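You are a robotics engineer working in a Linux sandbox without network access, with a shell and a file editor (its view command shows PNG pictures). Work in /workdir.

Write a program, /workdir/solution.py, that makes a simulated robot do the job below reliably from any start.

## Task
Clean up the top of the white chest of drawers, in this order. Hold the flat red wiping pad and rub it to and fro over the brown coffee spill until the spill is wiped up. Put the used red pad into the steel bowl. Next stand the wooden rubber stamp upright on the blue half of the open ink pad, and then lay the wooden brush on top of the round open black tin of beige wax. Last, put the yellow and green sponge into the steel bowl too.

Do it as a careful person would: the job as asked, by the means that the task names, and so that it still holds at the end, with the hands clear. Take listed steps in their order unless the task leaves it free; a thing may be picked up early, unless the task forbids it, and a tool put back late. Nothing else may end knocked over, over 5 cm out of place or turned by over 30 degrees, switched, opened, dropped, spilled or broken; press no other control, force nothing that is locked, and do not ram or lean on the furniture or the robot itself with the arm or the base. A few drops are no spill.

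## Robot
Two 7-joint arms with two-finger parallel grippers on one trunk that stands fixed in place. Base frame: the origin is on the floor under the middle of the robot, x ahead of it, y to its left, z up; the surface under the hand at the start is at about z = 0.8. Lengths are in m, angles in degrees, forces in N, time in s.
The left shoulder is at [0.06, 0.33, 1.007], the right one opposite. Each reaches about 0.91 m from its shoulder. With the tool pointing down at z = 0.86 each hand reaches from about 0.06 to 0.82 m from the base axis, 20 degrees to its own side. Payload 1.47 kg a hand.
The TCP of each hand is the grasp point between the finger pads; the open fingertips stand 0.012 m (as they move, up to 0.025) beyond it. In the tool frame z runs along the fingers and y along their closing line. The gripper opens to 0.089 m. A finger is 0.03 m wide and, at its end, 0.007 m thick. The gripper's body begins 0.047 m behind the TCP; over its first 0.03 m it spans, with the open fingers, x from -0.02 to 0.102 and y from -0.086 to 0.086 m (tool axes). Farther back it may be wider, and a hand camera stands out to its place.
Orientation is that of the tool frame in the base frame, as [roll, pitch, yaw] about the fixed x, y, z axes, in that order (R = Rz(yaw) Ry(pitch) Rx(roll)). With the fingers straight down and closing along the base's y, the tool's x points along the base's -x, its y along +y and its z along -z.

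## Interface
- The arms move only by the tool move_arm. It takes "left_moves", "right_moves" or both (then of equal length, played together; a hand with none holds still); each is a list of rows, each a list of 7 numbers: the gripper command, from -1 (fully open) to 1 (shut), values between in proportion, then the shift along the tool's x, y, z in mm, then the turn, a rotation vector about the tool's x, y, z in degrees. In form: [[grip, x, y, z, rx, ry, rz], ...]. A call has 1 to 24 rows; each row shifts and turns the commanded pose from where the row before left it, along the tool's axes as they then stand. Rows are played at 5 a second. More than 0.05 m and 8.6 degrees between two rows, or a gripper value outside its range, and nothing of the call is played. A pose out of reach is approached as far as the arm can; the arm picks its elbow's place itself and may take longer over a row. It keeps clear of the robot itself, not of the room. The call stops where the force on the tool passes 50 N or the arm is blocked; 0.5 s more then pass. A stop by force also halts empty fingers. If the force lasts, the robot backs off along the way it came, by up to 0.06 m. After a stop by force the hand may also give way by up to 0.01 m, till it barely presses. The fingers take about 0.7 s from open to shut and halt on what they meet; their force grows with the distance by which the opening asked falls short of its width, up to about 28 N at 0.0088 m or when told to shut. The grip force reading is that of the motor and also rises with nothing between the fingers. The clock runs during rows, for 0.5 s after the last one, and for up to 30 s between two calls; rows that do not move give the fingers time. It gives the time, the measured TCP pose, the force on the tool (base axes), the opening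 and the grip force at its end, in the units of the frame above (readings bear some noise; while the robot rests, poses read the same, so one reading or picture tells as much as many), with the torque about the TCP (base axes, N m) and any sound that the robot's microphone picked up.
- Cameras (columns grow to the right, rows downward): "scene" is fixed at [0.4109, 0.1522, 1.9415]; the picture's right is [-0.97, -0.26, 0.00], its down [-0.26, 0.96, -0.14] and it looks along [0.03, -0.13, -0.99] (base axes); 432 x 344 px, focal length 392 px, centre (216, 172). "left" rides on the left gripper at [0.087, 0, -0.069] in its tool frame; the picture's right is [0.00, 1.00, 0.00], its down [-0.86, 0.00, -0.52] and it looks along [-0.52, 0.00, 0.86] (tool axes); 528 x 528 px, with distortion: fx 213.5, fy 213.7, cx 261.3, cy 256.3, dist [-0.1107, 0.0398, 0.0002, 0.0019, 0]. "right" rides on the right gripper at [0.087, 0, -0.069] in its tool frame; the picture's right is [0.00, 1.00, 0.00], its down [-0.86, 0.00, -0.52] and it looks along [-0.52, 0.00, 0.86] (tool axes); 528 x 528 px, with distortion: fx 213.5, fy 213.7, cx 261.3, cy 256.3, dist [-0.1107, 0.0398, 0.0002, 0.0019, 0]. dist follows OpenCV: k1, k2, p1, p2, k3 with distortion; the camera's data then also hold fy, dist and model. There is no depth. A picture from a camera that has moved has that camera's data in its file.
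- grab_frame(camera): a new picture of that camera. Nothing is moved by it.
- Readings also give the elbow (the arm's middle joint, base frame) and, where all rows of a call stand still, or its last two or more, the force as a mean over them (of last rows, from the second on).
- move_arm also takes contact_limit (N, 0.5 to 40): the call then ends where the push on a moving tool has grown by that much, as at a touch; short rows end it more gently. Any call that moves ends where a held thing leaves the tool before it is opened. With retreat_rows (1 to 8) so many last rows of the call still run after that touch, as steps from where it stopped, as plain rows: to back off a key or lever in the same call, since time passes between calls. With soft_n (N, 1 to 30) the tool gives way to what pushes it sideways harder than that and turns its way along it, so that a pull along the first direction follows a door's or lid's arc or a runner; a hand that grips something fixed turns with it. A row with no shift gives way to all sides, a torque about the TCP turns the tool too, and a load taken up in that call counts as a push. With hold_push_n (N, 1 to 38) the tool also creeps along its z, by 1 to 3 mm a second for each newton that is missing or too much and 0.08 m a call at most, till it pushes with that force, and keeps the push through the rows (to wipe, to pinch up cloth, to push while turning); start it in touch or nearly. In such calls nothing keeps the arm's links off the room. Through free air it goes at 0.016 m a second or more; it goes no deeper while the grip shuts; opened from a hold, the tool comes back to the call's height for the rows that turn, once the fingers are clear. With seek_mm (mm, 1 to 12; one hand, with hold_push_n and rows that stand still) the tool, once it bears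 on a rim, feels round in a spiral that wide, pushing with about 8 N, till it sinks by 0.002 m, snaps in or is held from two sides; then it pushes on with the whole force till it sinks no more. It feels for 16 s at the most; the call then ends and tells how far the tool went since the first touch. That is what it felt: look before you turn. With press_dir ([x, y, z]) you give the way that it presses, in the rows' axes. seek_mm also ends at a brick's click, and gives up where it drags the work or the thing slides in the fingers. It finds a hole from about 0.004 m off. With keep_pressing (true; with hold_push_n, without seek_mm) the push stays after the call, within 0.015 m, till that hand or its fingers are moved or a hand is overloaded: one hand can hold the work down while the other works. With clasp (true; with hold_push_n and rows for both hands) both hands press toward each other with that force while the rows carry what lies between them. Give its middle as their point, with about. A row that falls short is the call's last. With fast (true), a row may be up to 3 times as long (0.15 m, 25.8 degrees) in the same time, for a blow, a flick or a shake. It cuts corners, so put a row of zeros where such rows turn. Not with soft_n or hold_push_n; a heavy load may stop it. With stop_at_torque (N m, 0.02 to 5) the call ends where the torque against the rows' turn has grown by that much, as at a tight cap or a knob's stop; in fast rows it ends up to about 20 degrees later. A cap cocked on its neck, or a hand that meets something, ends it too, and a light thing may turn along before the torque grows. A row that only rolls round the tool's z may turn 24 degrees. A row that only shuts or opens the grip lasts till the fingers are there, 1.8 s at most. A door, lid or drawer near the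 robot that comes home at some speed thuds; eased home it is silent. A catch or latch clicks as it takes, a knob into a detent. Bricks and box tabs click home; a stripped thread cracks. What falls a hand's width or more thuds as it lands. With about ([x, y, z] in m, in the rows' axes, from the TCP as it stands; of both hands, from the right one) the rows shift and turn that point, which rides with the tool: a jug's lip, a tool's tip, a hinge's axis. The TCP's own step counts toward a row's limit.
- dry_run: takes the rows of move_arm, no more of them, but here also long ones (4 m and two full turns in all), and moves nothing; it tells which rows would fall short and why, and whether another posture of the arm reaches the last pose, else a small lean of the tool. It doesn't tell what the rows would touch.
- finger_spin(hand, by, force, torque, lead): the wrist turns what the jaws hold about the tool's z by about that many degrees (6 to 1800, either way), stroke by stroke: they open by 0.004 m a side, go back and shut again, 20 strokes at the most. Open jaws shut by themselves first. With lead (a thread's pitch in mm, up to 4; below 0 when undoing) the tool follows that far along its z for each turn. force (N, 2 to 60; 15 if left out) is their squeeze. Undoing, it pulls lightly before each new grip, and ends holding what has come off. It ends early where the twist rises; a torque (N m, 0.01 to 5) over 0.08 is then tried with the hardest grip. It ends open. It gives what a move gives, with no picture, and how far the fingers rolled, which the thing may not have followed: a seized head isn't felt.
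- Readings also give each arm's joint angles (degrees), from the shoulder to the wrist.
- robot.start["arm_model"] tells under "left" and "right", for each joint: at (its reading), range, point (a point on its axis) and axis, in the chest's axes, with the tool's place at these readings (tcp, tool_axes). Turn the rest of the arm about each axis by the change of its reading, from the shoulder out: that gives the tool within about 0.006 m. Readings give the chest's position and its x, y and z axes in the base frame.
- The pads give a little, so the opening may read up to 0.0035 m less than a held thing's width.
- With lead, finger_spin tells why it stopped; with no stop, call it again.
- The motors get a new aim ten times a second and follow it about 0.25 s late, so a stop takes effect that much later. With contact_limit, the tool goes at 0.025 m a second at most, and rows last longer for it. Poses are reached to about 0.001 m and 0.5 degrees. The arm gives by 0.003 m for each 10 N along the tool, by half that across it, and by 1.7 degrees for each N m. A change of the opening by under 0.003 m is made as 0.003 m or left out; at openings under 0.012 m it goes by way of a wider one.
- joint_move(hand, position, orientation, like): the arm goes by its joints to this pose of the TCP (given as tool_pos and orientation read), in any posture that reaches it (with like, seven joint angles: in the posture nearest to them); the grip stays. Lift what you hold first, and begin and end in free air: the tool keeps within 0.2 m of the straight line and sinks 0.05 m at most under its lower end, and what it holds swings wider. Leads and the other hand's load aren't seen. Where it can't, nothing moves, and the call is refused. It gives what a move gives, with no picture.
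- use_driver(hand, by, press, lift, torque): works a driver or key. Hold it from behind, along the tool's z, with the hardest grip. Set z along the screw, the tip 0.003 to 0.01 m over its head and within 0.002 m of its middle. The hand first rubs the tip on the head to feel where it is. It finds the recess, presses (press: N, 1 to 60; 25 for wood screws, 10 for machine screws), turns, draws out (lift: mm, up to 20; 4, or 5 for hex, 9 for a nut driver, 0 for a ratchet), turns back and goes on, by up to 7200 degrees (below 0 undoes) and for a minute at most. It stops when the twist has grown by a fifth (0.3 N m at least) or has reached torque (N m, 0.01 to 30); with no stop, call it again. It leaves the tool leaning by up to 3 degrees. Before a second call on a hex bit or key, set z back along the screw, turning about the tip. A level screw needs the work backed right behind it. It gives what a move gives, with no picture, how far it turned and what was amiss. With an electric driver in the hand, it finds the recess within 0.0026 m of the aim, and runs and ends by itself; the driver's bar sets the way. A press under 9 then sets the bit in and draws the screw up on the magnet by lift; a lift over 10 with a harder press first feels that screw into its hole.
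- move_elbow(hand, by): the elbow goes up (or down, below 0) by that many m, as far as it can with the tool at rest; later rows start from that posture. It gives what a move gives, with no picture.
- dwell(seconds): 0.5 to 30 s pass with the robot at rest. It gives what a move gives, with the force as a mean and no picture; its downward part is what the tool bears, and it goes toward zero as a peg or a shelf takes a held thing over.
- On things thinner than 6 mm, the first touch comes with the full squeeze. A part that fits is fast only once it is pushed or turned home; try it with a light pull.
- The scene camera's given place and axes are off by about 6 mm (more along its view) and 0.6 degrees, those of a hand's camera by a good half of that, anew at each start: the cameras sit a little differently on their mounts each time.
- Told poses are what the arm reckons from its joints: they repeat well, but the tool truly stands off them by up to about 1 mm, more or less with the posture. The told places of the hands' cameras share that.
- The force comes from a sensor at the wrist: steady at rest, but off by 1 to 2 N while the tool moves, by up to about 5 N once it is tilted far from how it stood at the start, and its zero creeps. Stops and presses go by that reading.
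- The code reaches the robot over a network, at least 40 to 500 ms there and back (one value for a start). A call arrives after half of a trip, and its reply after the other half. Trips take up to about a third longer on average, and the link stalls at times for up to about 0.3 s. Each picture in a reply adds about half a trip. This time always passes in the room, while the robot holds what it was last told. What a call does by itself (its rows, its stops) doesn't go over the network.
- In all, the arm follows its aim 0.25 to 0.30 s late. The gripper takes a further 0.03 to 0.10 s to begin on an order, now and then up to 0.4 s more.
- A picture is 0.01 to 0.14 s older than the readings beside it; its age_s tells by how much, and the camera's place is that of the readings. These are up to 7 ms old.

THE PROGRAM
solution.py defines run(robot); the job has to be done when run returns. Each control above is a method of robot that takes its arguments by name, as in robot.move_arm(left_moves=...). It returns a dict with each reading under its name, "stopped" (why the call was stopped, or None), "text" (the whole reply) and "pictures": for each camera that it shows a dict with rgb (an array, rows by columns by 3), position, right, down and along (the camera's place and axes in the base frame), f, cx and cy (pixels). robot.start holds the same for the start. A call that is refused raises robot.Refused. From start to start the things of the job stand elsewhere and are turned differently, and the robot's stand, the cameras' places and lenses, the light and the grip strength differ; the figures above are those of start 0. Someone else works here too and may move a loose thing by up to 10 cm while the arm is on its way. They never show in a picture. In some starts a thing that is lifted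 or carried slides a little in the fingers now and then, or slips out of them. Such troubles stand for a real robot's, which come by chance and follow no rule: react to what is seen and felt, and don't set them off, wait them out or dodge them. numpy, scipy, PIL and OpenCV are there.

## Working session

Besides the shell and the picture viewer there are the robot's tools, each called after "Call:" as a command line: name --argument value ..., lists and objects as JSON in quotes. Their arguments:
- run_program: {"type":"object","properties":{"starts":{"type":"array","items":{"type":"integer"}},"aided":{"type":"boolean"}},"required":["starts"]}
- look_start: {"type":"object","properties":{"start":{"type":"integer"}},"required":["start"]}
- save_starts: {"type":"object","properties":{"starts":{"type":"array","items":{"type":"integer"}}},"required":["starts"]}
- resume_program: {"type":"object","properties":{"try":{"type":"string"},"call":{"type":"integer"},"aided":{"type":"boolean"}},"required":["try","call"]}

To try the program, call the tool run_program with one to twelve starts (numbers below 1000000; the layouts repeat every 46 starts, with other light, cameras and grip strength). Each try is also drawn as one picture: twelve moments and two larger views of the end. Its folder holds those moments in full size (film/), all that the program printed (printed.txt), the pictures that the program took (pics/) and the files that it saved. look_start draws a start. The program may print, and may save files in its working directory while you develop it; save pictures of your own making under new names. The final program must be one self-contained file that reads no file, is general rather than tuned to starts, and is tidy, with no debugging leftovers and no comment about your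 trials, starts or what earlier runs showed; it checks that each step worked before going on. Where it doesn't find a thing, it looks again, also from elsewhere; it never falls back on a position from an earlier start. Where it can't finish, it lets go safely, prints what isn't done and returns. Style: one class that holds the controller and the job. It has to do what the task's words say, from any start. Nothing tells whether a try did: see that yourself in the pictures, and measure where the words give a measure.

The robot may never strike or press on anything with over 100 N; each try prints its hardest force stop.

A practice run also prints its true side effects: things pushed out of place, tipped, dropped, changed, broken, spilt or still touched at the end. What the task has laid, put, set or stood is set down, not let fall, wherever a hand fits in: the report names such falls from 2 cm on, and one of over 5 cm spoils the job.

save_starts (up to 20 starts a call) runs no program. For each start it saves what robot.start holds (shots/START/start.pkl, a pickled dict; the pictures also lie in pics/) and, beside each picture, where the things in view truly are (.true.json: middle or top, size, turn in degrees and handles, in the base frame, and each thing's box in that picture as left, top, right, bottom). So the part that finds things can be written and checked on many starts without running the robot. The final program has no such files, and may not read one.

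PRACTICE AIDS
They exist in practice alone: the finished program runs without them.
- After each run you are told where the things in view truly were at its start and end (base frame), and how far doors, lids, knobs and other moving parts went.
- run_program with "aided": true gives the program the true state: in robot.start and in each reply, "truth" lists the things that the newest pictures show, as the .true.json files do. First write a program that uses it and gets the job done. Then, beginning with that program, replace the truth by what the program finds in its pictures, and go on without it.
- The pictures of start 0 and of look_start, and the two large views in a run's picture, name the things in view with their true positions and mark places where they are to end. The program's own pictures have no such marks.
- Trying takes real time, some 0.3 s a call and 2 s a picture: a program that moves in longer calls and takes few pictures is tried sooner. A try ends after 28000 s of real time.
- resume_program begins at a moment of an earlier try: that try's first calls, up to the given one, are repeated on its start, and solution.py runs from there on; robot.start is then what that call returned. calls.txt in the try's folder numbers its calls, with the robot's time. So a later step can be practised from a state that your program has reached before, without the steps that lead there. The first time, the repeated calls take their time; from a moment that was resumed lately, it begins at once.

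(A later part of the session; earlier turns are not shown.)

```bash
cd /workdir; cat src/c_see.py src/d_move.py
```

```text
# ---------------------------------------------------------------- the job

LOOSE = ("bowl", "pad", "stamp", "brush", "sponge", "ink pad", "tin")
OTHERS = ("bottle", "timer", "jug", "card")
TARGETS = {"pad": "bowl", "stamp": "ink pad", "brush": "tin", "sponge": "bowl"}  # in the job's order
PARK = np.array([0.40, 0.33, 1.16, 0, 32, -12])  # of the left hand; its camera overlooks the top
LOOKOUTS = np.array([[0.33, 0.20, 1.14, 0, 25, -5], [0.50, 0.22, 1.08, 0, 35, -5]])
TRIES = 8


class Cleaner:
    """The controller and the job. A step that goes wrong raises RuntimeError and is tried again."""

    def __init__(self, robot):
        self.robot = robot
        self.now = robot.start
        self.arms = {hand: arm_model(robot.start, hand) for hand in SIDES}
        self.gaps = {hand: OPEN for hand in SIDES}  # as asked for
        self.held = {hand: None for hand in SIDES}
        self.things = {}
        self.views, self.shown = [], set()  # the last survey, and the things that showed in it
        self.left_in_bowl, self.in_bowl = set(), set()  # by what the hands did, and as seen
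        self.spill = self.dirty = None  # cells that the coffee covered, and that are yet to be wiped
        self.displaced = np.zeros(3)  # how far the ink pad was moved off the spill
        self.tries = Counter()
        self.top = (np.abs(GRID[..., 0] - 0.55) < 0.2) & (np.abs(GRID[..., 1]) < 0.35)
        self.front = self.right = None

    # ------------------------------------------------------------ readings

    def joints(self, hand):
        return np.radians(self.now[f"{hand}_joint angles"])

    def gap(self, hand):
        return self.now[f"{hand}_finger_gap"]

    def pose(self, hand):
        axes = Rotation.from_euler("xyz", self.now[f"{hand}_orientation"], degrees=True).as_matrix()
        return np.r_[self.now[f"{hand}_tool_pos"], angles_of(axes)]

    def tool_balls(self, hand):
        balls = hand_balls(self.gap(hand))
        return np.r_[balls, self.held[hand].balls] if self.held[hand] else balls

    def holds(self, hand, name):
        low, high = GRIPS[name].held
        return low < self.gap(hand) < high and self.now[f"{hand}_grasp_force"] > 2

    # ------------------------------------------------------------ seeing

    def view_of(self, picture):
        balls = [arm_balls(self.arms[hand], self.joints(hand)[None], self.tool_balls(hand)) for hand in SIDES]
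        return make_view(picture, np.concatenate([centres[0] for centres, _ in balls]),
                         np.concatenate([radii for _, radii in balls]), self.top)

    def look(self, *cameras):
        return [self.view_of(self.robot.grab_frame(camera=camera)["pictures"][camera]) for camera in cameras]

    def inset(self, points):
        """How far points lie inside the edges of the top."""
        x, y = points[..., 0] - self.front, points[..., 1] - self.right
        return np.minimum(np.minimum(x, DEPTH - x), np.minimum(y, WIDTH - y))

    def covered(self, view, names):
        """The cells that these things hide in a view."""
        return outline(view, [part for name in names if name in self.things for part in placed(self.things[name])]) > 0

    def floor_under(self, name, spot):
        """The height of what a thing at this spot rests on."""
        floor = 0.0
        if name in ("stamp", "brush", "sponge"):
            for support in {"ink pad", "tin"} & self.things.keys():
                box = prism(placed(self.things[support])[0])
                if beside(box, spot) < 0:
                    floor = box.top - TOP
        return floor

    def matches(self, name, rest, views):
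        """The poses in which a thing that rests this way might fit the views."""
        zone = self.inset(GRID) > (0.01 if name == "jug" else -0.15)
        height = (np.concatenate(rest.parts) @ rest.tip.T)[:, 2].mean() + rest.lift
        evidence, middles = [], []
        for view in views:
            telling = zone & view.seen & ~grown(self.covered(view, ["bowl"]), 0.006)
            if name in LOOSE:
                telling &= ~grown(self.covered(view, LOOK_ALIKES.get(rest.colour, [])), 0.012)
            hidden = self.covered(view, {"stamp", "brush", "sponge", "bottle", "timer", "jug"} - {name})
            mask = coloured(view, rest.colour) & telling
            if name == "bottle":  # its label is taken in
                mask = grown(grown(mask, 0.016), -0.016) & telling
            weight = np.where(self.top & ~self.covered(view, {"tin"} - {name}), 1, 0.3).astype(np.float32)
            evidence.append(mask * weight - (telling & ~mask & ~hidden))
            for blob in blobs(grown(grown(grown(mask, 0.002), -0.006), 0.004), 0.0004)[:4]:
                middle = GRID[blob].mean(0)
                middles.append(middle + (view.eye[:2] - middle) * height / (view.eye[2] - TOP))
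        if name in self.things:
            middles.insert(0, np.concatenate(placed(self.things[name], rest.parts)).mean(0)[:2])
        fits = [fit(name, rest, views, evidence, middle, self.floor_under(name, middle))
                for i, middle in enumerate(middles)
                if self.inset(middle) > -0.01 and all(norm(middle - other) > 0.02 for other in middles[:i])]
        return [thing for thing in fits if thing.shown > 0.3 and self.inset(thing.at) > 0.012]

    def find(self, name, views):
        """The best match for a thing in these views, or None; it has to be better far from where it was."""
        old, found = self.things.get(name), []
        if name == "bowl":
            far = norm(GRID - old.at[:2]).clip(0, 0.4) if old else 0
            return find_bowl(views, (self.inset(GRID) < 0.04) + 0.3 * far)

        def belief(new):
            return new.quality + (0.12 - min(norm(new.at - old.at), 0.4) if old else 0)

        for rest in RESTS[name]:
            if all(thing.quality < 0.85 - rest.doubt for thing in found):
                found += [thing for thing in self.matches(name, rest, views) if belief(thing) + rest.doubt > 0.5]
        thing = max(found, key=belief, default=None)
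        if thing and name == "ink pad":
            sides = [posed(name, thing.rest, *thing.at[:2], thing.yaw + turn, 0.0) for turn in (0, 180)]
            best = min(sides, key=lambda side: lid_brightness(side, views))
            thing.yaw, thing.axes = best.yaw, best.axes
        return thing

    def update(self, views, names=LOOSE):
        """Take over the places of those things that the views show, and return their names.

        A poorer view than the last counts only if the thing has tipped or clearly moved.
        """
        shown = set()
        for name in names:
            if name in self.in_bowl or any(load and load.name == name for load in self.held.values()):
                continue
            old, new = self.things.get(name), self.find(name, views)
            if new:
                shown.add(name)
                if (not old or new.sure > 0.7 * old.sure or norm(new.at - old.at) > 0.012 + 0.03 / new.sure
                        or new.axes[:, 2] @ old.axes[:, 2] < 0.5):
                    self.things[name] = new
        return shown

    def shows_in_bowl(self, name, view):
        """Whether the colour of the pad or the sponge fills a good part of the bowl's mouth."""
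        mouth = outline(view, [lathe((0.095, RIM_HEIGHT)) + self.things["bowl"].at]) > 0
        inside = coloured(view, f"{name} in bowl") & mouth & ~grown(self.covered(view, ["bottle"]), 0.012)
        return inside.sum() > 0.05 * mouth.sum()

    def stain(self, views, colour):
        """The cells that have a colour in most views that see them, and those that any view sees."""
        wet, known = np.zeros((2,) + GRID.shape[:2], np.int8)
        for view in views:
            bare = view.seen & self.top & ~grown(self.covered(view, self.things), 0.004)
            wet += bare & coloured(view, colour)
            known += bare
        return 2 * wet > known, known > 0

    def account(self, views):
        """Update what is known from these views, and note which things they account for."""
        self.shown |= self.update(views, ["bowl"])
        inside = {name for name in {"pad", "sponge"} - self.things.keys()
                  if "bowl" in self.shown and any(self.shows_in_bowl(name, view) for view in views)}
        self.in_bowl |= inside & self.left_in_bowl
        self.shown |= self.update(views, LOOSE[1:])
        self.in_bowl |= inside - self.things.keys()
        self.shown |= self.in_bowl
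        if "brush" in self.shown and "tin" in self.things:
            if norm((self.things["brush"].at - self.things["tin"].at)[:2]) < 0.06:
                self.shown.add("tin")

    def survey(self):
        """Look over the top with both hands parked."""
        for hand in SIDES:
            self.park(hand)
        self.views, self.shown = self.look(*SIDES), set()
        self.account(self.views)

    def seek(self, *names):
        """Look from elsewhere until these things have shown."""
        for lookout, hand in itertools.product(LOOKOUTS, SIDES):
            if set(names) - self.shown and self.take_route(hand, mirrored(lookout, hand)):
                self.views += self.look(hand)
                self.park(hand)
                self.account(self.views)
        if set(names) - self.shown:
            self.account(self.look("scene"))
        if set(names) - self.shown:
            raise RuntimeError("can't find the " + " or the ".join(sorted(set(names) - self.shown)))

    # ------------------------------------------------------------ room to move

    def room(self, centres, radii, steep=1.0, skip=None):
        """The least distance of balls from the furniture and the things.

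        Heights are known far better than places, so they may count steep times over.
        """
        x, y, z = np.moveaxis(centres, -1, 0)
        wall = self.front + DEPTH + WALL_GAP
        shelf = np.maximum(wall - SHELF_DEPTH - x, SHELF_HEIGHT - z)
        cabinet = np.maximum(self.right + WIDTH + 0.02 - y, self.front - 0.12 - x)
        room = np.minimum(wall - x, np.minimum(shelf, cabinet)) - radii
        room = np.minimum(room, steep * (z - radii - TOP))
        extent = np.array([[x.min(), y.min()], [x.max(), y.max()]])
        for name, thing in self.things.items():
            if name == skip or norm(thing.at[:2] - thing.at[:2].clip(*extent)) > 0.22:
                continue
            for box in map(prism, placed(thing)):
                aside = beside(box, centres)
                if name == "bowl":
                    aside = 0.9 * np.abs(aside + 0.006 + 0.45 * (box.top - z).clip(0)) - 0.006
                apart = np.maximum(np.maximum(aside, box.bottom - z) - radii, steep * (z - radii - box.top))
                room = np.minimum(room, apart)
        return room.min(-1)

    def arm_room(self, hand, postures, balls, steep=1.0, skip=None):
        """The room of the whole arm in these postures, also from the other arm."""
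        centres, radii = arm_balls(self.arms[hand], postures.reshape(-1, 7), balls)
        centres = centres.astype(np.float32)
        other = "left" if hand == "right" else "right"
        theirs, sizes = arm_balls(self.arms[other], self.joints(other)[None], HAND_BULK)
        squares = (centres ** 2).sum(-1)[..., None] + (theirs[0] ** 2).sum(-1) - 2 * centres @ theirs[0].T
        apart = ((np.sqrt(squares.clip(0)) - sizes).min(-1) - radii).min(-1)
        return np.minimum(apart, self.room(centres, radii, steep, skip)).reshape(postures.shape[:-1])

    def crowding(self, poses, balls, rises=(0, 0.025, 0.06, 0.1), skip=None):
        """A cost for the lack of room round a tool that comes down to these poses."""
        cost = np.zeros(len(poses))
        for rise in rises:
            clear = cost < np.inf
            if clear.any():
                centres = carried(lifted(poses[clear], rise), balls[:, :3]).astype(np.float32)
                cost[clear] = np.maximum(cost[clear], crowded(self.room(centres, balls[:, 3], 6, skip)))
        return cost

    def strain(self, hand, poses):
        """A cost for poses at the end of the arm's reach or of its wrist's turn."""
        arm = self.arms[hand]
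        reach = stretch(arm, poses)
        twist = np.abs(wrap(poses[..., 3] - bearing(poses[..., :3] - arm.shoulder)))
        cost = 12 * (reach - 0.59).clip(0) + 0.4 * (twist / 180) ** 2
        return np.where((reach > 0.638) | (twist > 160), np.inf, cost)

    def route(self, hand, joints, start, goal, balls, loaded):
        """The corners and the last posture of a clear way between two poses, or None."""
        routes = (self.bowed_route(hand, joints, start, goal, balls, loaded, bow) for bow in (0, 0.1, -0.1, 0.2, -0.2))
        return next(filter(None, routes), None)

    def bowed_route(self, hand, joints, start, goal, balls, loaded, bow):
        """The best of a sheaf of ways up, across and down that bend out sideways by the bow."""
        arm = self.arms[hand]
        turn = wrap(goal[3] - start[3])
        turns = [turn, turn - math.copysign(360, turn)] if abs(turn) > 45 else [turn]
        low, high = sorted([start[2], goal[2]])
        levels = np.r_[np.arange(low, high - 0.02, 0.06), high + np.array([0, 0.025, 0.05, 0.08, 0.12, 0.17, 0.24])]
        level, pull, turn = combinations(levels, [0, 0.08, 0.2], turns)
        first, last = np.tile(start, (len(level), 1)), np.tile(goal, (len(level), 1))
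        last[:, 3] = start[3] + turn
        corners = []
        for end in (first, last):
            corner = lifted(end, (level - end[:, 2]).clip(0))
            inward = (arm.shoulder - corner[:, :3]) * [1, 1, 0]
            corners.append(shifted(corner, inward * (pull * (1 - 0.4 / norm(inward)).clip(0) / 0.3)[:, None]))
        up, over = corners
        middle = shifted((up + over) / 2, bow * heading(bearing(over - up) + 90))
        ways = np.concatenate([first[:, None], between(first, up, 5), between(up, middle, 13),
                               between(middle, over, 13), between(over, last, 5)], 1)
        postures, sound = follow(arm, joints, ways)
        room = np.zeros(ways.shape[:2])
        if sound.any():
            room[sound] = self.arm_room(hand, postures[sound], balls)
        least = np.minimum(room[:, [0, -1]].min(1) - 0.002, 0.012)
        tight = (1 - room / (0.028 if loaded else 0.05)).clip(0) ** 2
        cost = (norm(np.diff(ways[..., :3], axis=1)).sum(1) + 0.001 * np.abs(turn) + 3 * loaded * (level - high).clip(0)
                + 2 * tight.max(1) + 4 * tight.mean(1) + 0.5 * np.abs(postures[:, -1] - easy_posture(arm, goal)).max(1))
        cost[~sound | (room.min(1) < least)] = np.inf
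        best = np.argmin(cost)
        if np.isinf(cost[best]):
            return None
        return Record(corners=[up[best], middle[best], over[best], last[best]], joints=postures[best, -1])

    def glide(self, hand, joints, way, balls, skip=None):
        """The last posture along a short way close to things, or None if the arm can't go it."""
        poses = np.concatenate([between(a, b, 5) for a, b in zip(way, way[1:])])
        postures, sound = follow(self.arms[hand], joints, poses[None])
        if sound[0] and self.arm_room(hand, postures, balls, 6, skip).min() > 0.003:
            return postures[0, -1]
        return None

    # ------------------------------------------------------------ moving

    def play(self, hand, rows, **options):
        """Play rows of (shift, turn) with the hand's grip; return why they stopped, or None."""
        stopped = None
        for first in range(0, len(rows), 24):
            moves = [[1 - 2 * self.gaps[hand] / OPEN, *map(float, row)] for row in rows[first:first + 24]]
            self.now = self.robot.move_arm(**{f"{hand}_moves": moves}, **options)
            stopped = self.now["stopped"]
            load = self.held[hand]
            if load and not self.holds(hand, load.name):
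                self.held[hand], self.gaps[hand] = None, GRIPS[load.name].release
                raise RuntimeError(f"the {load.name} slipped out of the fingers")
            if stopped:
                break
        return stopped

    def rows(self, hand, way, step):
        """Rows that lead through these poses, with a pause where the way bends."""
        rows, here, course = [], self.pose(hand), np.zeros(3)
        for goal in way:
            goal = np.r_[goal[:3], here[3] + wrap(goal[3] - here[3]), goal[4:]]
            shift, turn = goal[:3] - here[:3], np.abs(goal[3:] - here[3:]).sum()
            if rows and norm(shift) < 0.001 and turn < 0.5:
                continue
            if norm(course) > 0.005 and shift @ course < 0.9 * norm(shift) * norm(course):
                rows.append(np.zeros(6))
            poses = np.r_[[here], between(here, goal, math.ceil(max(norm(shift) / step, turn / 8, 1)))]
            axes = frames(poses[:, 3:])
            shifts = (np.diff(poses[:, :3], axis=0)[:, None] @ axes[:-1])[:, 0]
            turns = Rotation.from_matrix(axes[:-1].transpose(0, 2, 1) @ axes[1:]).as_rotvec(degrees=True)
            rows += list(np.c_[1000 * shifts, turns])
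            here, course = goal, shift
        return rows

    def move(self, hand, *way, step=0.03):
        """Go through free air, and make sure that the hand gets there."""
        for poses, slack in ((way, 1), (way[-1:], 2)):
            if self.play(hand, self.rows(hand, poses, step)):
                raise RuntimeError(f"the {hand} hand was stopped: {self.now['stopped']}")
            error = self.pose(hand) - way[-1]
            if norm(error[:3]) < 0.004 * slack and np.abs(wrap(error[3:])).max() < 2.5 * slack:
                return
        raise RuntimeError(f"the {hand} hand fell short")

    def feel(self, hand, goal, force=2.5, near=0.01):
        """Creep toward a pose, and tell whether something was in the way.

        A touch that isn't near the goal may be the sensor's noise, and is felt for again.
        """
        for _ in range(4):
            before = self.pose(hand)
            if not self.play(hand, self.rows(hand, [goal], 0.005), contact_limit=force):
                return False
            if norm((self.pose(hand) - goal)[:3]) < near or norm((self.pose(hand) - before)[:3]) < 0.003:
                break
        return True

    def set_gap(self, hand, gap):
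        self.gaps[hand] = gap
        self.play(hand, [np.zeros(6)])

    def swing(self, hand, pose):
        """Go to a pose by the joints, into the arm's easiest posture."""
        orientation = Rotation.from_matrix(frames(pose[3:])).as_euler("xyz", degrees=True)
        self.now = self.robot.joint_move(hand=hand, position=pose[:3].tolist(), orientation=orientation.tolist(),
                                         like=np.degrees(easy_posture(self.arms[hand], pose)).tolist())

    def untwist(self, hand):
        """Bring the arm into its easiest posture where the hand is, if there is room for that."""
        joints, pose = self.joints(hand), self.pose(hand)
        easy = easy_posture(self.arms[hand], pose)
        if np.abs(easy - joints).max() > 0.3:
            if self.arm_room(hand, between(joints, easy, 12), self.tool_balls(hand)).min() > 0.04:
                self.swing(hand, pose)

    def take_route(self, hand, goal):
        """Go to a pose if there is a clear way, and tell whether there was."""
        loaded = self.held[hand] is not None
        route = self.route(hand, self.joints(hand), self.pose(hand), goal, self.tool_balls(hand), loaded)
        if route:
            self.move(hand, *route.corners, step=0.028 if loaded else 0.045)
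        return route is not None

    def travel(self, hand, goal):
        """Go to a pose, by way of a roomier one if need be."""
        if self.take_route(hand, goal):
            return
        pose, middle = self.pose(hand), [self.front + 0.17, 0.05 * SIDES[hand], TOP + 0.2]
        for hub in (self.stage(hand, pose), np.r_[middle, pose[3:]], np.r_[middle, 0, 20, 0]):
            if self.take_route(hand, hub):
                self.untwist(hand)
                if self.take_route(hand, goal):
                    return
        raise RuntimeError(f"no clear way for the {hand} hand")

    def stage(self, hand, pose):
        """A pose well over this one and within easy reach."""
        pose = lifted(pose, max(TOP + 0.2 - pose[2], 0))
        inward = (self.arms[hand].shoulder - pose[:3]) * [1, 1, 0]
        return shifted(pose, inward * max(1 - 0.58 / norm(inward), 0) / 2)

    def approach(self, hand, hover, gap):
        """Bring the empty hand to a pose, in an easy posture and with the fingers set."""
        self.gaps[hand] = gap
        route = self.route(hand, self.joints(hand), self.pose(hand), hover, self.tool_balls(hand), False)
        if not route or np.abs(route.joints - easy_posture(self.arms[hand], hover)).max() > 0.5:
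            if self.take_route(hand, self.stage(hand, hover)):
                self.untwist(hand)
        self.travel(hand, hover)

    def park(self, hand):
        park = mirrored(PARK, hand)
        if norm(self.pose(hand)[:3] - park[:3]) > 0.01:
            self.travel(hand, park)
            self.untwist(hand)

    def sight(self, hand, near, name):
        """Look at a thing past what the hand holds, from the best pose round a given one."""
        side, rise = combinations([-90, 90, 180, -135, 135], [0.03, 0.07])
        poses = shifted(lifted(np.tile(near, (len(side), 1)), rise), 0.07 * heading(near[3] + side))
        balls, thing = self.tool_balls(hand), self.things[name]
        marks = lathe((RIM_RADIUS, RIM_HEIGHT)) if name == "bowl" else packed(thing.rest.parts[0], 0.005)[:, :3]
        marks = marks @ thing.axes.T + thing.at
        centres, eyes = carried(poses, balls[:, :3]), carried(poses, CAMERA[None])[:, 0]
        shown = [unhidden(eye, marks, near_eye, balls[:, 3] + 0.003).mean() for eye, near_eye in zip(eyes, centres)]
        cost = (self.strain(hand, poses) + 2 * rise - 3 * np.array(shown) + 2 * norm(poses[:, :3] - self.pose(hand)[:3])
                + np.where(self.room(centres, balls[:, 3]) < 0.022, np.inf, 0))
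        for i in np.argsort(cost)[:min(3, np.isfinite(cost).sum())]:
            route = self.route(hand, self.joints(hand), self.pose(hand), poses[i], balls, True)
            if route and self.route(hand, route.joints, poses[i], near, balls, True):
                self.move(hand, *route.corners, step=0.028)
                break
        if not any(name in self.update(self.look(*cameras)) for cameras in (SIDES, [hand], ["scene"])):
            raise RuntimeError(f"can't see the {name}")
```

```bash
cd /workdir; cat src/e_plan.py
```

```text
    # ------------------------------------------------------------ choosing grasps and releases

    def grasps(self, thing):
        """Poses to grip a thing in, and a cost for each."""
        if thing.name == "pad":
            return self.pinches(thing)
        centre = thing.at + thing.axes @ UP * (KNOB - 0.003 if thing.name == "stamp" else 0.016)
        if thing.name == "stamp" and thing.rest is RESTS["stamp"][0]:
            yaw, tilt = combinations(np.arange(0, 360, 15), [0, 15, 30, 42])
            along = np.zeros(len(yaw))
        elif thing.name == "stamp":
            yaw = bearing(thing.axes @ UP) + np.array([180, 180, 180, 180, 0, 0])
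            tilt, along = np.array([45, 55, 62, 30, -25, -15]), np.zeros(6)
        else:
            ends = 0.03 if thing.name == "brush" else 0.016
            turn, tilt, along = combinations([0, 180], [0, 15, 28, 40, 50], np.linspace(-ends, ends, 5))
            yaw, centre = thing.yaw + turn, np.concatenate(placed(thing)).mean(0)
        points = centre + heading(yaw) * along[:, None]
        lean = np.radians(np.abs(tilt))
        points[:, 2] = np.maximum(points[:, 2], TOP + thing.floor + 0.004 + 0.0243 * np.cos(lean) + 0.015 * np.sin(lean))
        return np.c_[points, yaw, tilt, 0 * yaw], 0.5 * lean ** 2 + 700 * along ** 2

    def pinches(self, pad):
        """Poses with one fingertip on the top beyond an end of the pad and the other on the pad."""
        end, side, across = combinations([0, 180], [-1, 1], [0, -0.012, 0.012, -0.024, 0.024])
        out, sideways = heading(pad.yaw + end), heading(pad.yaw + end + 90)
        points = pad.at + 0.044 * out + across[:, None] * sideways + 0.025 * UP
        poses = np.c_[points, pad.yaw + end + 90 * side, 0 * side, 3.5 * side]
        backed = np.minimum(self.inset(points + 0.045 * out), self.inset(points - 0.045 * out))
        return poses, np.where(backed < 0.004, np.inf, 60 * np.abs(across) + 30 * (0.02 - backed).clip(0))

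    def loads(self, thing, grasps):
        """Where a thing is in the tool frame after these grasps.

        The pad's origin is then in its fold, level with the TCP, and its x points to the flap.
        """
        at, axes = np.tile(thing.at, (len(grasps), 1)), np.tile(thing.axes, (len(grasps), 1, 1))
        if thing.name == "pad":
            flap = grasps[:, 3] + 90 * np.sign(grasps[:, 5])
            axes, grasps = attitudes(flap), grasps * [1, 1, 1, 1, 1, 0]
            at = grasps[:, :3] + axes[..., 1] * ((at - grasps[:, :3]) * axes[..., 1]).sum(1, keepdims=True)
        back = frames(grasps[:, 3:]).transpose(0, 2, 1)
        return (back @ (at - grasps[:, :3])[..., None])[..., 0], back @ axes

    def load(self, thing, grasp):
        """A thing as it is held after one grasp."""
        (at,), (axes,) = self.loads(thing, grasp[None])
        parts = [HANGING_PAD] if thing.name == "pad" else SHAPES[thing.name]
        balls = np.concatenate([packed(part, 0.008) for part in parts])
        balls[:, :3] = balls[:, :3] @ axes.T + at
        return Record(name=thing.name, at=at, axes=axes, balls=balls)

    def goal(self, name):
        """The poses that a thing may end its step in, and a cost for each."""
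        target = self.things[TARGETS[name]]
        if name == "stamp":
            turn, slide = combinations(np.arange(0, 360, 15), [0, -0.012, 0.012])
            at, axes = target.at + 0.014 * UP + slide[:, None] * target.axes[:, 0], attitudes(target.yaw + turn)
            cost = 1.2 * np.abs(heading(turn)[:, 1]) + 30 * np.abs(slide)
        elif name == "brush":
            yaw, roll, nearer = combinations(np.arange(0, 360, 10), [0, -11, 11, -22, 22], [0, 0.007, 0.014])
            at = target.at + np.c_[-nearer, 0 * yaw, 0.018 + 0.018 * np.abs(heading(roll)[:, 1])]
            axes, cost = attitudes(yaw, 0, roll), (roll / 16) ** 2 + 50 * nearer
            corners = SHAPES[name][0] @ axes.transpose(0, 2, 1) + at[:, None]
            cost += crowded(self.room(corners, 0.0, 6, target.name))
        elif name == "sponge":
            yaw, pitch, nearer = combinations(np.arange(0, 360, 15), [0, -15, 15, -30, 30], [0, 0.012, 0.024])
            at = target.at + np.c_[-nearer, 0 * yaw, 0.022 + 0.03 * np.abs(heading(pitch)[:, 1])]
            axes, cost = attitudes(yaw, pitch), 0.4 * (pitch / 30) ** 2 + 30 * nearer
        else:
            yaw, roll = combinations(np.arange(0, 360, 15), [0, -12, 12, -24, 24])
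            axes, cost = attitudes(yaw, 0, roll), 0.4 * (roll / 30) ** 2
            at = target.at + 0.098 * UP - axes @ [-0.01, 0, 0.04]
        return Record(at=at, axes=axes, cost=cost, target=target.name)

    def free_spots(self, name, near):
        """Poses on the bare top to put a thing down in for a while, and a cost for each."""
        spots = on_top(GRID[::12, ::12][self.inset(GRID[::12, ::12]) > 0.08])
        apart = [beside(prism(part), spots) for other in self.things.values() if other.name != name
                 for part in placed(other)]
        if self.spill is not None and self.spill.any():
            apart.append(beside(prism(on_top(GRID[self.spill])), spots) - 0.03)
        spare = np.min(apart, 0) - norm(np.concatenate(SHAPES[name])[:, :2]).max()
        cost = 4 * norm(spots[:, :2] - near) + 40 * (0.05 - spare).clip(0) + np.where(spare < 0.012, np.inf, 0)
        spot, yaw = combinations(np.argsort(cost)[:12], np.arange(0, 360, 30))
        at = spots[spot] + (WIPE_HEIGHT * UP - 0.025 * heading(yaw)) * (name == "pad")
        return Record(at=at, axes=attitudes(yaw), cost=cost[spot], target=None)

    def releases(self, hand, name, at, axes, goal, costs):
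        """Pairs of a load's index and a pose that brings that load to the goal, the best first."""
        tools = goal.axes @ axes[:, None].transpose(0, 1, 3, 2)
        poses = np.concatenate([goal.at - (tools @ at[:, None, :, None])[..., 0], angles_of(tools)], -1).reshape(-1, 6)
        costs = (costs[:, None] + goal.cost).ravel() + self.strain(hand, poses)
        costs[(np.abs(poses[:, 4]) > 70) | (np.abs(poses[:, 5]) > 35)] = np.inf
        balls = hand_balls(GRIPS[name].release)
        for cost, i in cheapest(costs, lambda some: self.crowding(poses[some], balls, skip=name)):
            yield cost, hand, i // len(goal.cost), poses[i]

    def hover(self, pose, name=None):
        """Where the hand waits over a pose, empty or with this thing."""
        clear = {None: TOP + 0.125, "pad": TOP + RIM_HEIGHT + PAD_HANG + 0.015, "sponge": TOP + RIM_HEIGHT + 0.06}
        if name and beside(prism(placed(self.things["bowl"])[0]), pose[:3]) > 0:
            clear = {"pad": TOP + PAD_HANG + 0.02}
        return lifted(pose, max(clear.get(name, 0) - pose[2], 0.035))

    def deliverable(self, hand, joints, start, release, load):
        """Whether the arm can bring a load from a pose to its release."""
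        hover, balls = self.hover(release, load.name), hand_balls(GRIPS[load.name].release)
        route = self.route(hand, joints, start, hover, np.r_[balls, load.balls], True)
        return route is not None and self.glide(hand, route.joints, [hover, release], balls) is not None

    def plan(self, name, goal, hands, near=None):
        """The hand and grasp that best bring a thing to a goal, or None; near favours a pose."""
        thing = self.things[name]
        grasps, costs = self.grasps(thing)
        balls = hand_balls(GRIPS[name].open)
        costs = costs + self.crowding(grasps, balls, skip=name)
        if near is not None:
            costs += 1.5 * (np.abs(wrap(grasps[:, 3:] - near[3:])).sum(1) / 40).clip(0, 1)
        at, axes = self.loads(thing, grasps)
        options = [self.releases(hand, name, at, axes, goal, costs + self.strain(hand, grasps)) for hand in hands]
        tried, lifts = Counter(), {}
        with self.without(name):
            for _, hand, i, release in heapq.merge(*options, key=lambda option: option[0]):
                hover, lift = self.hover(grasps[i]), self.hover(grasps[i], name)
                if (hand, i) not in lifts:
                    joints = easy_posture(self.arms[hand], hover)
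                    lifts[hand, i] = self.glide(hand, joints, [hover, grasps[i], lift], balls)
                sort = hand, i, round(release[4] / 10)
                if lifts[hand, i] is not None and tried[sort] < 2:
                    if self.deliverable(hand, lifts[hand, i], lift, release, self.load(thing, grasps[i])):
                        return Record(hand=hand, grasp=grasps[i], release=release)
                    tried[sort] += 1
                    if sum(tried.values()) > 40:
                        break
        return None

    @contextmanager
    def without(self, name):
        """Leave a thing out of the room for a while."""
        thing = self.things.pop(name)
        try:
            yield
        finally:
            self.things[name] = thing

    def release_pose(self, hand, goal, near=None):
        """The best pose to let go of the hand's load in; near favours a pose."""
        load, pose = self.held[hand], self.pose(hand)
        tools = angles_of(goal.axes @ load.axes.T)
        turn = np.abs(wrap(tools - (pose if near is None else near)[3:])).sum(1)
        goal = Record(at=goal.at, axes=goal.axes, cost=goal.cost + (turn / 600 if near is None else (turn / 30).clip(0, 1)))
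        tried = set()
        for *_, release in self.releases(hand, load.name, load.at[None], load.axes[None], goal, np.zeros(1)):
            sort = tuple((release[3:] / [30, 10, 10]).round())
            if sort not in tried and len(tried) < 40:
                tried.add(sort)
                if self.deliverable(hand, self.joints(hand), pose, release, load):
                    return release
        raise RuntimeError(f"no way to set the {load.name} down")

    def stroke(self, hand, dirty):
        """The two ends of the stroke that best wipes these cells, and the cells that it covers."""
        load, cells = self.held[hand], GRID[dirty]
        taken = np.zeros(GRID.shape[:2], bool)
        for thing in self.things.values():
            for part in placed(thing):
                taken |= beside(prism(part), GRID) < 0
        spare = cv2.distanceTransform((~taken).astype(np.uint8), cv2.DIST_L2, 5) * CELL
        footprint = np.stack(combinations(np.linspace(*PAD_SPAN, 12), np.linspace(-PAD_HALF, PAD_HALF, 11), [0]), -1)
        balls, options = hand_balls(self.gap(hand)), []
        for yaw in range(0, 360, 15):
            axes = spin(yaw)
            along, across = (cells @ axes[:2, :2]).T
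            stops = np.arange(along.min() - WIPE_SPAN[1] + 0.02, along.max() - WIPE_SPAN[0] - 0.01, 0.005)
            lanes = (across.min() + across.max()) / 2 + np.arange(-0.048, 0.049, 0.008)
            points = on_top(np.stack(np.meshgrid(stops, lanes), -1), WIPE_HEIGHT) @ axes.T
            tool = axes @ load.axes.T
            poses = np.concatenate([points - tool @ load.at, np.broadcast_to(angles_of(tool), points.shape)], -1)
            under = (((points[..., None, :] + footprint @ axes.T)[..., :2] - ORIGIN) / CELL).round().astype(int)
            room = spare[under[..., 0].clip(0, spare.shape[0] - 1), under[..., 1].clip(0, spare.shape[1] - 1)].min(-1)
            cost = np.where((room > 0.004) & (self.inset(points) > 0.03), self.strain(hand, poses), np.inf)
            cost += 0.6 * (1 - room / 0.015).clip(0)
            clear = np.isfinite(cost)
            if clear.any():
                cost[clear] += self.crowding(poses[clear], balls, (0, 0.04)) / 3
            for lane, row, costs in zip(lanes, poses, cost):
                free = max(np.split(np.arange(len(stops)), np.flatnonzero(np.isinf(costs))), key=len)
                free = free[np.isfinite(costs[free])]
                if len(free) > 6:
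                    rub = np.minimum(stops[free[-1]], along - WIPE_SPAN[0]) - np.maximum(stops[free[0]], along - WIPE_SPAN[1])
                    worth = (rub / 0.02).clip(0, 1) * ((WIPE_HALF + 0.004 - np.abs(across - lane)) / 0.012).clip(0, 1)
                    if worth.mean() > 0.05:
                        options.append((costs[free].max() - 8 * worth.mean(), row[free[0]], row[free[-1]], worth > 0.3))
        for _, near, far, covers in sorted(options, key=lambda option: option[0])[:40:2]:
            hover = self.over_stroke(near, far)
            route = self.route(hand, self.joints(hand), self.pose(hand), hover, self.tool_balls(hand), True)
            if route and self.glide(hand, route.joints, [hover, near, far], balls) is not None:
                covered = dirty.copy()
                covered[dirty] = covers
                return near, far, covered
        raise RuntimeError("the pad can't get at the spill")

    def over_stroke(self, near, far):
        """Where the pad hangs before it is laid down at the near end of a stroke."""
        return shifted(near, 0.06 * heading(bearing(far - near)) + (PAD_HANG + 0.02 - WIPE_HEIGHT) * UP)
```

```bash
cd /workdir; cat src/f_job.py; cat dev/trace.py; cat /tmp/ed1.py | head -30
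```

```text
    # ------------------------------------------------------------ handling things

    def free_hands(self):
        return [hand for hand in SIDES if not self.held[hand]]

    def pick(self, name, goal, plan):
        """Take a thing as planned, following it if it has moved.

        Return the hand that holds it, or None if from close by it proves to be at its target.
        """
        hand = plan.hand
        for _ in range(4):
            aimed = plan.grasp
            self.approach(hand, self.hover(aimed), GRIPS[name].open)
            if name not in self.update(self.look(*SIDES)):
                raise RuntimeError(f"the {name} isn't where it was")
            if self.done(name):
                return None
            plan = self.plan(name, goal(), [hand], near=aimed)
            if not plan:
                raise RuntimeError(f"the {name} is no longer to be had with the {hand} hand")
            if alike(plan.grasp, aimed):
                break
        thing, grasp = self.things[name], plan.grasp
        self.move(hand, self.hover(grasp), lifted(grasp, 0.045))
        if name == "pad":
            self.pinch(hand, grasp)
        elif self.feel(hand, grasp) and self.pose(hand)[2] > grasp[2] + 0.005:
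            raise RuntimeError(f"a finger met something beside the {name}")
        else:
            self.set_gap(hand, GRIPS[name].shut)
        if not self.holds(hand, name):
            self.set_gap(hand, GRIPS[name].open)
            raise RuntimeError(f"the grip missed the {name}")
        self.held[hand] = self.load(self.things.pop(name), grasp)
        self.move(hand, self.hover(grasp, thing.name), step=0.015)
        return hand

    def pinch(self, hand, grasp):
        """Gather an end of the pad into a fold between the fingers, pressing on the top."""
        if not self.feel(hand, lifted(grasp, -0.016), 3, 0.014) or self.pose(hand)[2] > grasp[2] + 0.01:
            raise RuntimeError("the fingers didn't come down on the pad")
        self.play(hand, np.zeros((2, 6)), hold_push_n=4)
        self.gaps[hand] = 0.0
        self.play(hand, np.zeros((3, 6)), hold_push_n=4)

    def put(self, hand, goal):
        """Set the hand's load down at a goal, following its target if that has moved."""
        name, target = self.held[hand].name, goal().target
        release = self.release_pose(hand, goal())
        for _ in range(TRIES):
            aimed = release
            self.travel(hand, self.hover(aimed, name))
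            if target not in self.update(self.look(*SIDES)) | {None}:
                self.sight(hand, self.hover(aimed, name), target)
            release = self.release_pose(hand, goal(), near=aimed)
            if alike(release, aimed):
                if not alike(self.pose(hand), self.hover(release, name)):
                    self.travel(hand, self.hover(release, name))
                if self.lower(hand, release, target == "bowl"):
                    return self.let_go(hand)
                self.move(hand, self.hover(release, name), step=0.015)
        raise RuntimeError(f"nothing bears the {name} where it should go")

    def lower(self, hand, release, into_bowl):
        """Bring the load down, and tell whether it has come to rest."""
        load = self.held[hand]
        if load.name == "pad":
            flap = frames(release[3:]) @ load.axes[:, 0]
            self.move(hand, shifted(release, 0.025 * flap + 0.055 * UP), step=0.015)
            self.feel(hand, release, 4)
            return True
        self.move(hand, lifted(release, 0.035), step=0.015)
        if into_bowl:
            self.feel(hand, lifted(release, -0.016), near=0.02)
            return True
        return self.feel(hand, lifted(release, -0.007))

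    def let_go(self, hand):
        """Open the fingers and take them away from the load."""
        load, pose = self.held[hand], self.pose(hand)
        self.held[hand] = None
        spot, along = carried(pose, load.at[None])[0, :2], frames(pose[3:]) @ load.axes[:, 0]
        if norm(spot - self.things["bowl"].at[:2]) < RIM_RADIUS:
            self.left_in_bowl.add(load.name)
        elif load.name != "pad":
            floor = self.floor_under(load.name, spot)
            self.things[load.name] = posed(load.name, RESTS[load.name][0], *spot, bearing(along), floor)
        if load.name == "pad":
            self.shed(hand, along)
        self.set_gap(hand, GRIPS[load.name].release)
        clear = lifted(self.pose(hand), 0.03)
        self.move(hand, clear, self.hover(clear), step=0.015)
        if load.name in self.things:
            self.update(self.look(*SIDES))

    def shed(self, hand, flap):
        """Open away from the flap, so that the pad's fold unrolls, and feel that it has stayed behind."""
        pose = self.pose(hand)
        for _ in range(3):
            for part in np.linspace(0, 1, 7)[1:]:
                self.gaps[hand] = part * OPEN
                self.feel(hand, shifted(pose, part * (0.006 * UP - 0.038 * flap)), 3)
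            self.move(hand, lifted(shifted(self.pose(hand), -0.004 * flap), 0.06), step=0.01)
            self.set_gap(hand, 0.0)
            if not self.holds(hand, "pad"):
                return
            self.feel(hand, pose, 4)

    def carry(self, name, goal):
        """Take a thing to a goal; tell whether there was a way to."""
        plan = self.plan(name, goal(), self.free_hands())
        if plan and self.pick(name, goal, plan):
            self.put(plan.hand, goal)
        return plan is not None

    def bring(self, name):
        """Take a thing to its target, or else to where that is easier."""
        roomy = np.array([self.front + 0.17, 0.0])
        if not (self.carry(name, lambda: self.goal(name)) or self.carry(name, lambda: self.free_spots(name, roomy))):
            self.shove(name, [heading(180.0 + turn) * 0.07 for turn in (0, -25, 25, -50, 50)])

    def shove(self, name, shifts):
        """Slide a thing by the first of these shifts that has room, with shut fingers on it."""
        hand = None
        for _ in range(4):
            before = self.things[name].at
            hand, start, shift = self.plan_shove(name, shifts, [hand] if hand else self.free_hands())
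            self.approach(hand, self.hover(start), 0.0)
            if name not in self.update(self.look(*SIDES)):
                raise RuntimeError(f"the {name} isn't where it was")
            if norm(self.things[name].at - before) < 0.015:
                break
        start = shifted(start, self.things[name].at - before)
        self.move(hand, self.hover(start), lifted(start, 0.045))
        if not self.feel(hand, lifted(start, -0.012), near=0.02) or self.pose(hand)[2] > start[2] + 0.01:
            raise RuntimeError(f"the fingers missed the {name}")
        down = (frames(start[3:]).T @ -UP).tolist()
        self.play(hand, np.zeros((2, 6)), hold_push_n=6, press_dir=down)
        self.play(hand, self.rows(hand, [shifted(self.pose(hand), shift)], 0.005), hold_push_n=6, press_dir=down)
        self.things[name].at, self.things[name].sure = self.things[name].at + shift, 0.0
        self.move(hand, self.hover(self.pose(hand)), step=0.015)
        return shift

    def plan_shove(self, name, shifts, hands):
        """The hand, the pose to press on a thing in, and the shift to slide it by."""
        thing, balls = self.things[name], hand_balls(0.0)
        box = prism(placed(thing)[-1])
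        body = np.concatenate([packed(part, 0.004) for part in SHAPES[name]])[:, :3] @ thing.axes.T + thing.at
        body[:, 2] = body[:, 2].clip(TOP + 0.004)
        yaw, tilt = combinations(np.arange(0, 360, 15), [0, 15, 30, 45])
        angles = np.c_[yaw, tilt, 0 * yaw]
        tips = frames(angles) @ [0, 0, finger_reach(0.0)] - UP * 0.015 * heading(tilt)[:, 1:2]
        with self.without(name):
            least = min(self.room(body, 0.004, 1e6), 0.008) - 0.002
            for shift in shifts:
                # Pressed on behind its middle, a thing doesn't roll over.
                points = np.r_[box.at, box.top] - np.outer(np.linspace(0, 0.6, 7) * (box.top - TOP), shift / norm(shift))
                point = points[max((beside(box, points) < -0.011).sum() - 1, 0)]
                if self.room(body + shift, 0.004, 1e6) < least or self.inset(point + shift) < 0.04:
                    continue
                poses, ends = np.c_[point - tips, angles], np.c_[point + shift - tips, angles]
                cost = 2 * np.radians(tilt) ** 2 + self.crowding(poses, balls) + self.crowding(ends, balls)
                options = [(c, hand, i) for hand in hands for i, c in enumerate(cost + self.strain(hand, poses))]
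                for c, hand, i in sorted(options)[:8]:
                    way = [self.hover(poses[i]), poses[i], ends[i], self.hover(ends[i])]
                    if c < np.inf and self.glide(hand, easy_posture(self.arms[hand], way[0]), way, balls) is not None:
                        return hand, poses[i], shift
        raise RuntimeError(f"no way to get at the {name}")

    def recover(self):
        """After a mishap, set down what the hands hold and take them clear."""
        for thing in self.things.values():
            thing.sure = 0.0
        for hand in SIDES:
            pose, load = self.pose(hand), self.held[hand]
            if load:
                try:
                    self.put(hand, lambda: self.free_spots(load.name, pose[:2]))
                except (RuntimeError, self.robot.Refused):
                    if self.held[hand]:
                        self.feel(hand, np.r_[self.pose(hand)[:2], TOP + 0.015, self.pose(hand)[3:]])
                        self.let_go(hand)
            elif pose[2] < TOP + 0.12:
                self.set_gap(hand, self.gaps[hand])
                self.play(hand, self.rows(hand, [self.hover(pose)], 0.015))

    # ------------------------------------------------------------ the steps

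    def note_spill(self, views):
        """Add the coffee that these views show to what has to be wiped."""
        wet, _ = self.stain(views, "brown")
        patches = blobs(grown(grown(wet, -0.004), 0.004), 0.0003)
        if self.spill is None and patches:
            self.spill = self.dirty = patches[0]
        elif self.spill is not None:
            fresh = wet & grown(self.spill, 0.05) & ~grown(self.spill, 0.004)
            fresh = grown(grown(fresh, -0.002), 0.002)
            self.spill, self.dirty = self.spill | fresh, self.dirty | fresh

    def clear_spill(self):
        """Move one thing that would be in the pad's way off the spill; tell if there was one."""
        cells = on_top(GRID[self.dirty])
        for name in ("stamp", "brush", "sponge", "ink pad"):
            boxes = [prism(part) for part in placed(self.things[name])] if name in self.things else []
            apart = min((beside(box, cells).min() for box in boxes), default=1)
            if apart < 0.014 and self.tries["clear", name] < 3:
                self.tries["clear", name] += 1
                if name == "ink pad":
                    shifts = heading(np.arange(0, 360, 15.0)) * 0.024
                    gains = [min(beside(box, cells - shift).min() for box in boxes) for shift in shifts]
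                    self.displaced += self.shove(name, shifts[np.argsort(gains)[:-9:-1]])
                    return True
                if self.carry(name, functools.partial(self.free_spots, name, self.things[name].at[:2])):
                    return True
        return False

    def wipe(self, hand):
        """Rub the pad to and fro until all of the spill has been covered and none of it shows."""
        for _ in range(TRIES):
            near, far, covered = self.stroke(hand, self.dirty)
            hover = self.over_stroke(near, far)
            self.travel(hand, hover)
            self.move(hand, shifted(hover, -0.035 * UP), shifted(near, 0.01 * UP), step=0.01)
            self.play(hand, np.zeros((2, 6)), hold_push_n=6)
            for _ in range(3):
                near[2] = far[2] = self.pose(hand)[2]
                if self.play(hand, self.rows(hand, [far, near], 0.02), hold_push_n=6):
                    raise RuntimeError("the pad ran into something")
            self.move(hand, np.r_[near[:2], hover[2:]], step=0.015)
            wet, known = self.residue(hand)
            self.dirty = wet | self.dirty & ~covered & ~known
            if self.dirty.sum() * CELL ** 2 < SPECK:
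                self.dirty = None
                return
        raise RuntimeError("some of the spill is left")

    def residue(self, hand):
        """The coffee that still shows where the spill was, and the cells that were seen."""
        views = self.look(*SIDES)
        self.update(views)
        wet, known = self.stain(views, "stained")
        for side in (SIDES[hand], -SIDES[hand]):
            aside = np.r_[GRID[self.spill].mean(0) + [-0.03, 0.1 * side], self.pose(hand)[2:]]
            if known[self.spill].mean() < 0.95 and self.take_route(hand, aside):
                views += self.look(*SIDES)
                wet, known = self.stain(views, "stained")
        return wet & grown(self.spill, 0.02), known

    def use_pad(self):
        """Wipe up what is left of the spill and put the pad into the bowl."""
        wiping = not self.wiped() and self.tries["wipe"] < 4
        if wiping:
            self.note_spill(self.views)
            if self.spill is None:
                self.note_spill(self.look("scene"))
            if self.spill is None:
                raise RuntimeError("can't find the spill")
            if self.clear_spill():
                return
        goal = functools.partial(self.goal, "pad")
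        plan = self.plan("pad", goal(), self.free_hands())
        if not plan:
            self.shove("pad", [heading(turn) * 0.04 for turn in (45.0, 0, 90, -45, 135, -90, 180)])
            return
        hand = self.pick("pad", goal, plan)
        if wiping:
            self.tries["wipe"] += 1
            self.wipe(hand)
        self.put(hand, goal)

    def wiped(self):
        return self.spill is not None and self.dirty is None

    def done(self, name):
        """Whether the last survey showed a thing where its step wants it."""
        if TARGETS[name] == "bowl":
            return name in self.in_bowl
        if not {name, TARGETS[name]} <= self.shown & self.things.keys():
            return False
        thing, target = self.things[name], self.things[TARGETS[name]]
        if name == "stamp":
            return thing.rest is RESTS[name][0] and beside(prism(placed(target, [FELT])[0]), thing.at) < -0.014
        return norm((thing.at - target.at)[:2]) < 0.026

    def advance(self):
        """Look, and work on the first step that isn't done; tell whether there was one."""
        self.survey()
        for name, target in TARGETS.items():
            if self.done(name) or self.tries[name] == TRIES:
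                continue
            self.tries[name] += 1
            self.seek(name, target)
            if self.done(name):
                continue
            if name == "pad":
                self.use_pad()
            elif name == "stamp" and norm(self.displaced) > 0.03:
                self.displaced += self.shove("ink pad", [-self.displaced])
            else:
                self.bring(name)
            return True
        return False

    def begin(self):
        """Find the top of the chest and all that is on it, from the start and from the side."""
        views = [self.view_of(self.now["pictures"][hand]) for hand in SIDES]
        for hand in SIDES:
            self.swing(hand, mirrored(PARK, hand))
        views += self.look(*SIDES)
        self.front, self.right = find_top(views)
        self.top = self.inset(GRID) > 0
        self.update(views, LOOSE[:1] + OTHERS + LOOSE[1:])
        self.note_spill(views)

    def work(self):
        self.begin()
        for _ in range(TRIES * len(TARGETS) + 1):
            try:
                if not self.advance():
                    break
            except (RuntimeError, self.robot.Refused) as trouble:
                print(f"Trouble: {trouble}")
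                with suppress(RuntimeError, self.robot.Refused):
                    self.recover()
        undone = [f"the {name} isn't at the {target}" for name, target in TARGETS.items() if not self.done(name)]
        if not self.wiped():
            undone.insert(0, "the spill isn't wiped up")
        print("Not done: " + "; ".join(undone) if undone else "All done.")


def run(robot):
    Cleaner(robot).work()


import time, traceback, sys, pickle
np.set_printoptions(precision=3, suppress=True, linewidth=200)
_NAMES={'bowl':'steel bowl','pad':'scouring pad','ink pad':'ink pad','tin':'open tin of shoe wax','sponge':'sponge','stamp':'rubber stamp','brush':'pale wax brush','bottle':'proofer spray','jug':'measuring jug','timer':'dial','card':'job card'}
class _Tap:
    def __init__(s, robot):
        s.r=robot; s.start=robot.start; s.Refused=robot.Refused; s.n=0; s.truth={}; s.f=open('log.txt','w'); s.note(robot.start); s.t=0; s.frames=[]
    def note(s, r):
        tr=r.get('truth') or []
        if isinstance(tr,dict): tr=tr.get('things',[])
        for t in tr: s.truth[t['name']]=t
        s.t=r.get('t',getattr(s,'t',0))
    def log(s,*a): print(f'[{s.n} {s.t:.0f}s]',*a,file=s.f,flush=True)
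    def __getattr__(s,name):
        def call(**kw):
            r=getattr(s.r,name)(**kw); s.n+=1; s.note(r)
            if name=='move_arm':
                h='left' if 'left_moves' in kw else 'right'; opts={k:v for k,v in kw.items() if 'moves' not in k}
                if opts or r['stopped'] or len(kw[h+'_moves'])==1:
                    s.log('   .',h,len(kw[h+'_moves']),{k:v for k,v in opts.items() if k!='press_dir'},np.array(r[h+'_tool_pos']),'F',np.array(r[h+'_ft_force']).round(1),'gap',r[h+'_finger_gap'],r[h+'_grasp_force'],(r['stopped'] or '')[-45:])
            if name=='joint_move': s.log('   . joint_move',kw['hand'],r['stopped'] or '')
            return r
        return call
class _Traced(Cleaner):
    def __init__(s,robot):
        s.tap=_Tap(robot); super().__init__(s.tap); s.shots=[]
    def view_of(s,p):
        s.shots.append((s.tap.n,{k:v for k,v in p.items() if k!='rgb'},{k:v for k,v in s.now.items() if k.startswith(('left','right'))},dict(s.held),dict(s.things),dict(s.tap.truth),(s.front,s.right)))
        return super().view_of(p)
    def update(s,views,names=LOOSE):
        t0=time.process_time(); was=dict(s.things); shown=super().update(views,names); out=[]
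        for n in names:
            if n in shown:
                t=s.things[n]; tr=s.tap.truth.get(_NAMES[n]); txt=f'{n[:3]} '+('=' if was.get(n) is t else f'q{t.quality:.2f}')
                k=[r is t.rest for r in RESTS.get(n,[t.rest])].index(True)
                if k: txt+=f' rest{k}'
                if tr:
                    e=norm(t.at[:2]-tr['centre'][:2])*1000; txt+=f' e{e:.0f}'+('!' if e>9 else '')
                    if n in('brush','stamp','ink pad','pad') and 'yaw' in tr:
                        txt+=f" a{wrap(t.yaw-tr['yaw']+(90 if n=='brush' else 0),360 if n=='ink pad' else 180):.0f}"
                else: txt+=f' ({t.at[0]:.3f},{t.at[1]:.3f},{t.yaw:.0f})'
                out.append(txt)
            elif n not in s.in_bowl and not any(l and l.name==n for l in s.held.values()): out.append(n[:3]+' -')
        (len(names)>1 or out[0][-1] in '-!') and s.tap.log('  see',len(views),' | '.join(out),f'cpu{time.process_time()-t0:.1f}')
        return shown
    def begin(s):
        super().begin(); s.tap.log('top',round(s.front,3),round(s.right,3),'spill',None if s.spill is None else (s.spill.sum()*4,GRID[s.spill].mean(0)))
    def pick(s,name,goal,plan):
        s.tap.log('PICK',name,plan.hand,plan.grasp,'->',plan.release); return super().pick(name,goal,plan)
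    def lower(s,hand,release,b):
        s.tap.log('LOWER',s.held[hand].name,release); return super().lower(hand,release,b)
    def shove(s,name,shifts):
        s.tap.log('SHOVE',name); r=super().shove(name,shifts); s.tap.log('  shoved',r); return r
    def shed(s,h,f):
        s.tap.log('SHED'); super().shed(h,f)
    def stroke(s,h,d):
        r=super().stroke(h,d); s.tap.log('STROKE',r[0],r[1][:2],'covers',r[2].sum(),'of',d.sum()); return r
    def residue(s,h):
        r=super().residue(h); s.tap.log('  residue',r[0].sum(),'known',r[1][s.spill].mean().round(2)); return r
    def survey(s):
        s.tap.log('SURVEY'); super().survey(); s.tap.log('  done:',[n for n in TARGETS if s.done(n)],'pad z',s.tap.truth['scouring pad']['centre'][2] if 'scouring pad' in s.tap.truth else '')
    def seek(s,*n):
        if set(n)-s.shown: s.tap.log('SEEK',set(n)-s.shown)
        super().seek(*n)
    def sight(s,h,near,n):
        s.tap.log('SIGHT',n); super().sight(h,near,n)
    def recover(s):
        s.tap.log('TROUBLE',sys.exc_info()[1],[f.name for f in traceback.extract_tb(sys.exc_info()[2])][1:])
        try: super().recover()
        except Exception as e: s.tap.log('RECOVER FAILED',e); raise
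def run(robot):
    c=_Traced(robot)
    try: c.work()
    finally:
        c.tap.log('END'); pickle.dump(c.shots,open('shots.pkl','wb'))
import re
def sub(f, a, b, n=1):
    p='/workdir/src/'+f; s=open(p).read()
    assert s.count(a)>=1, (f, a)
    assert n==0 or s.count(a)==n, (f, a, s.count(a))
    open(p,'w').write(s.replace(a,b))
```

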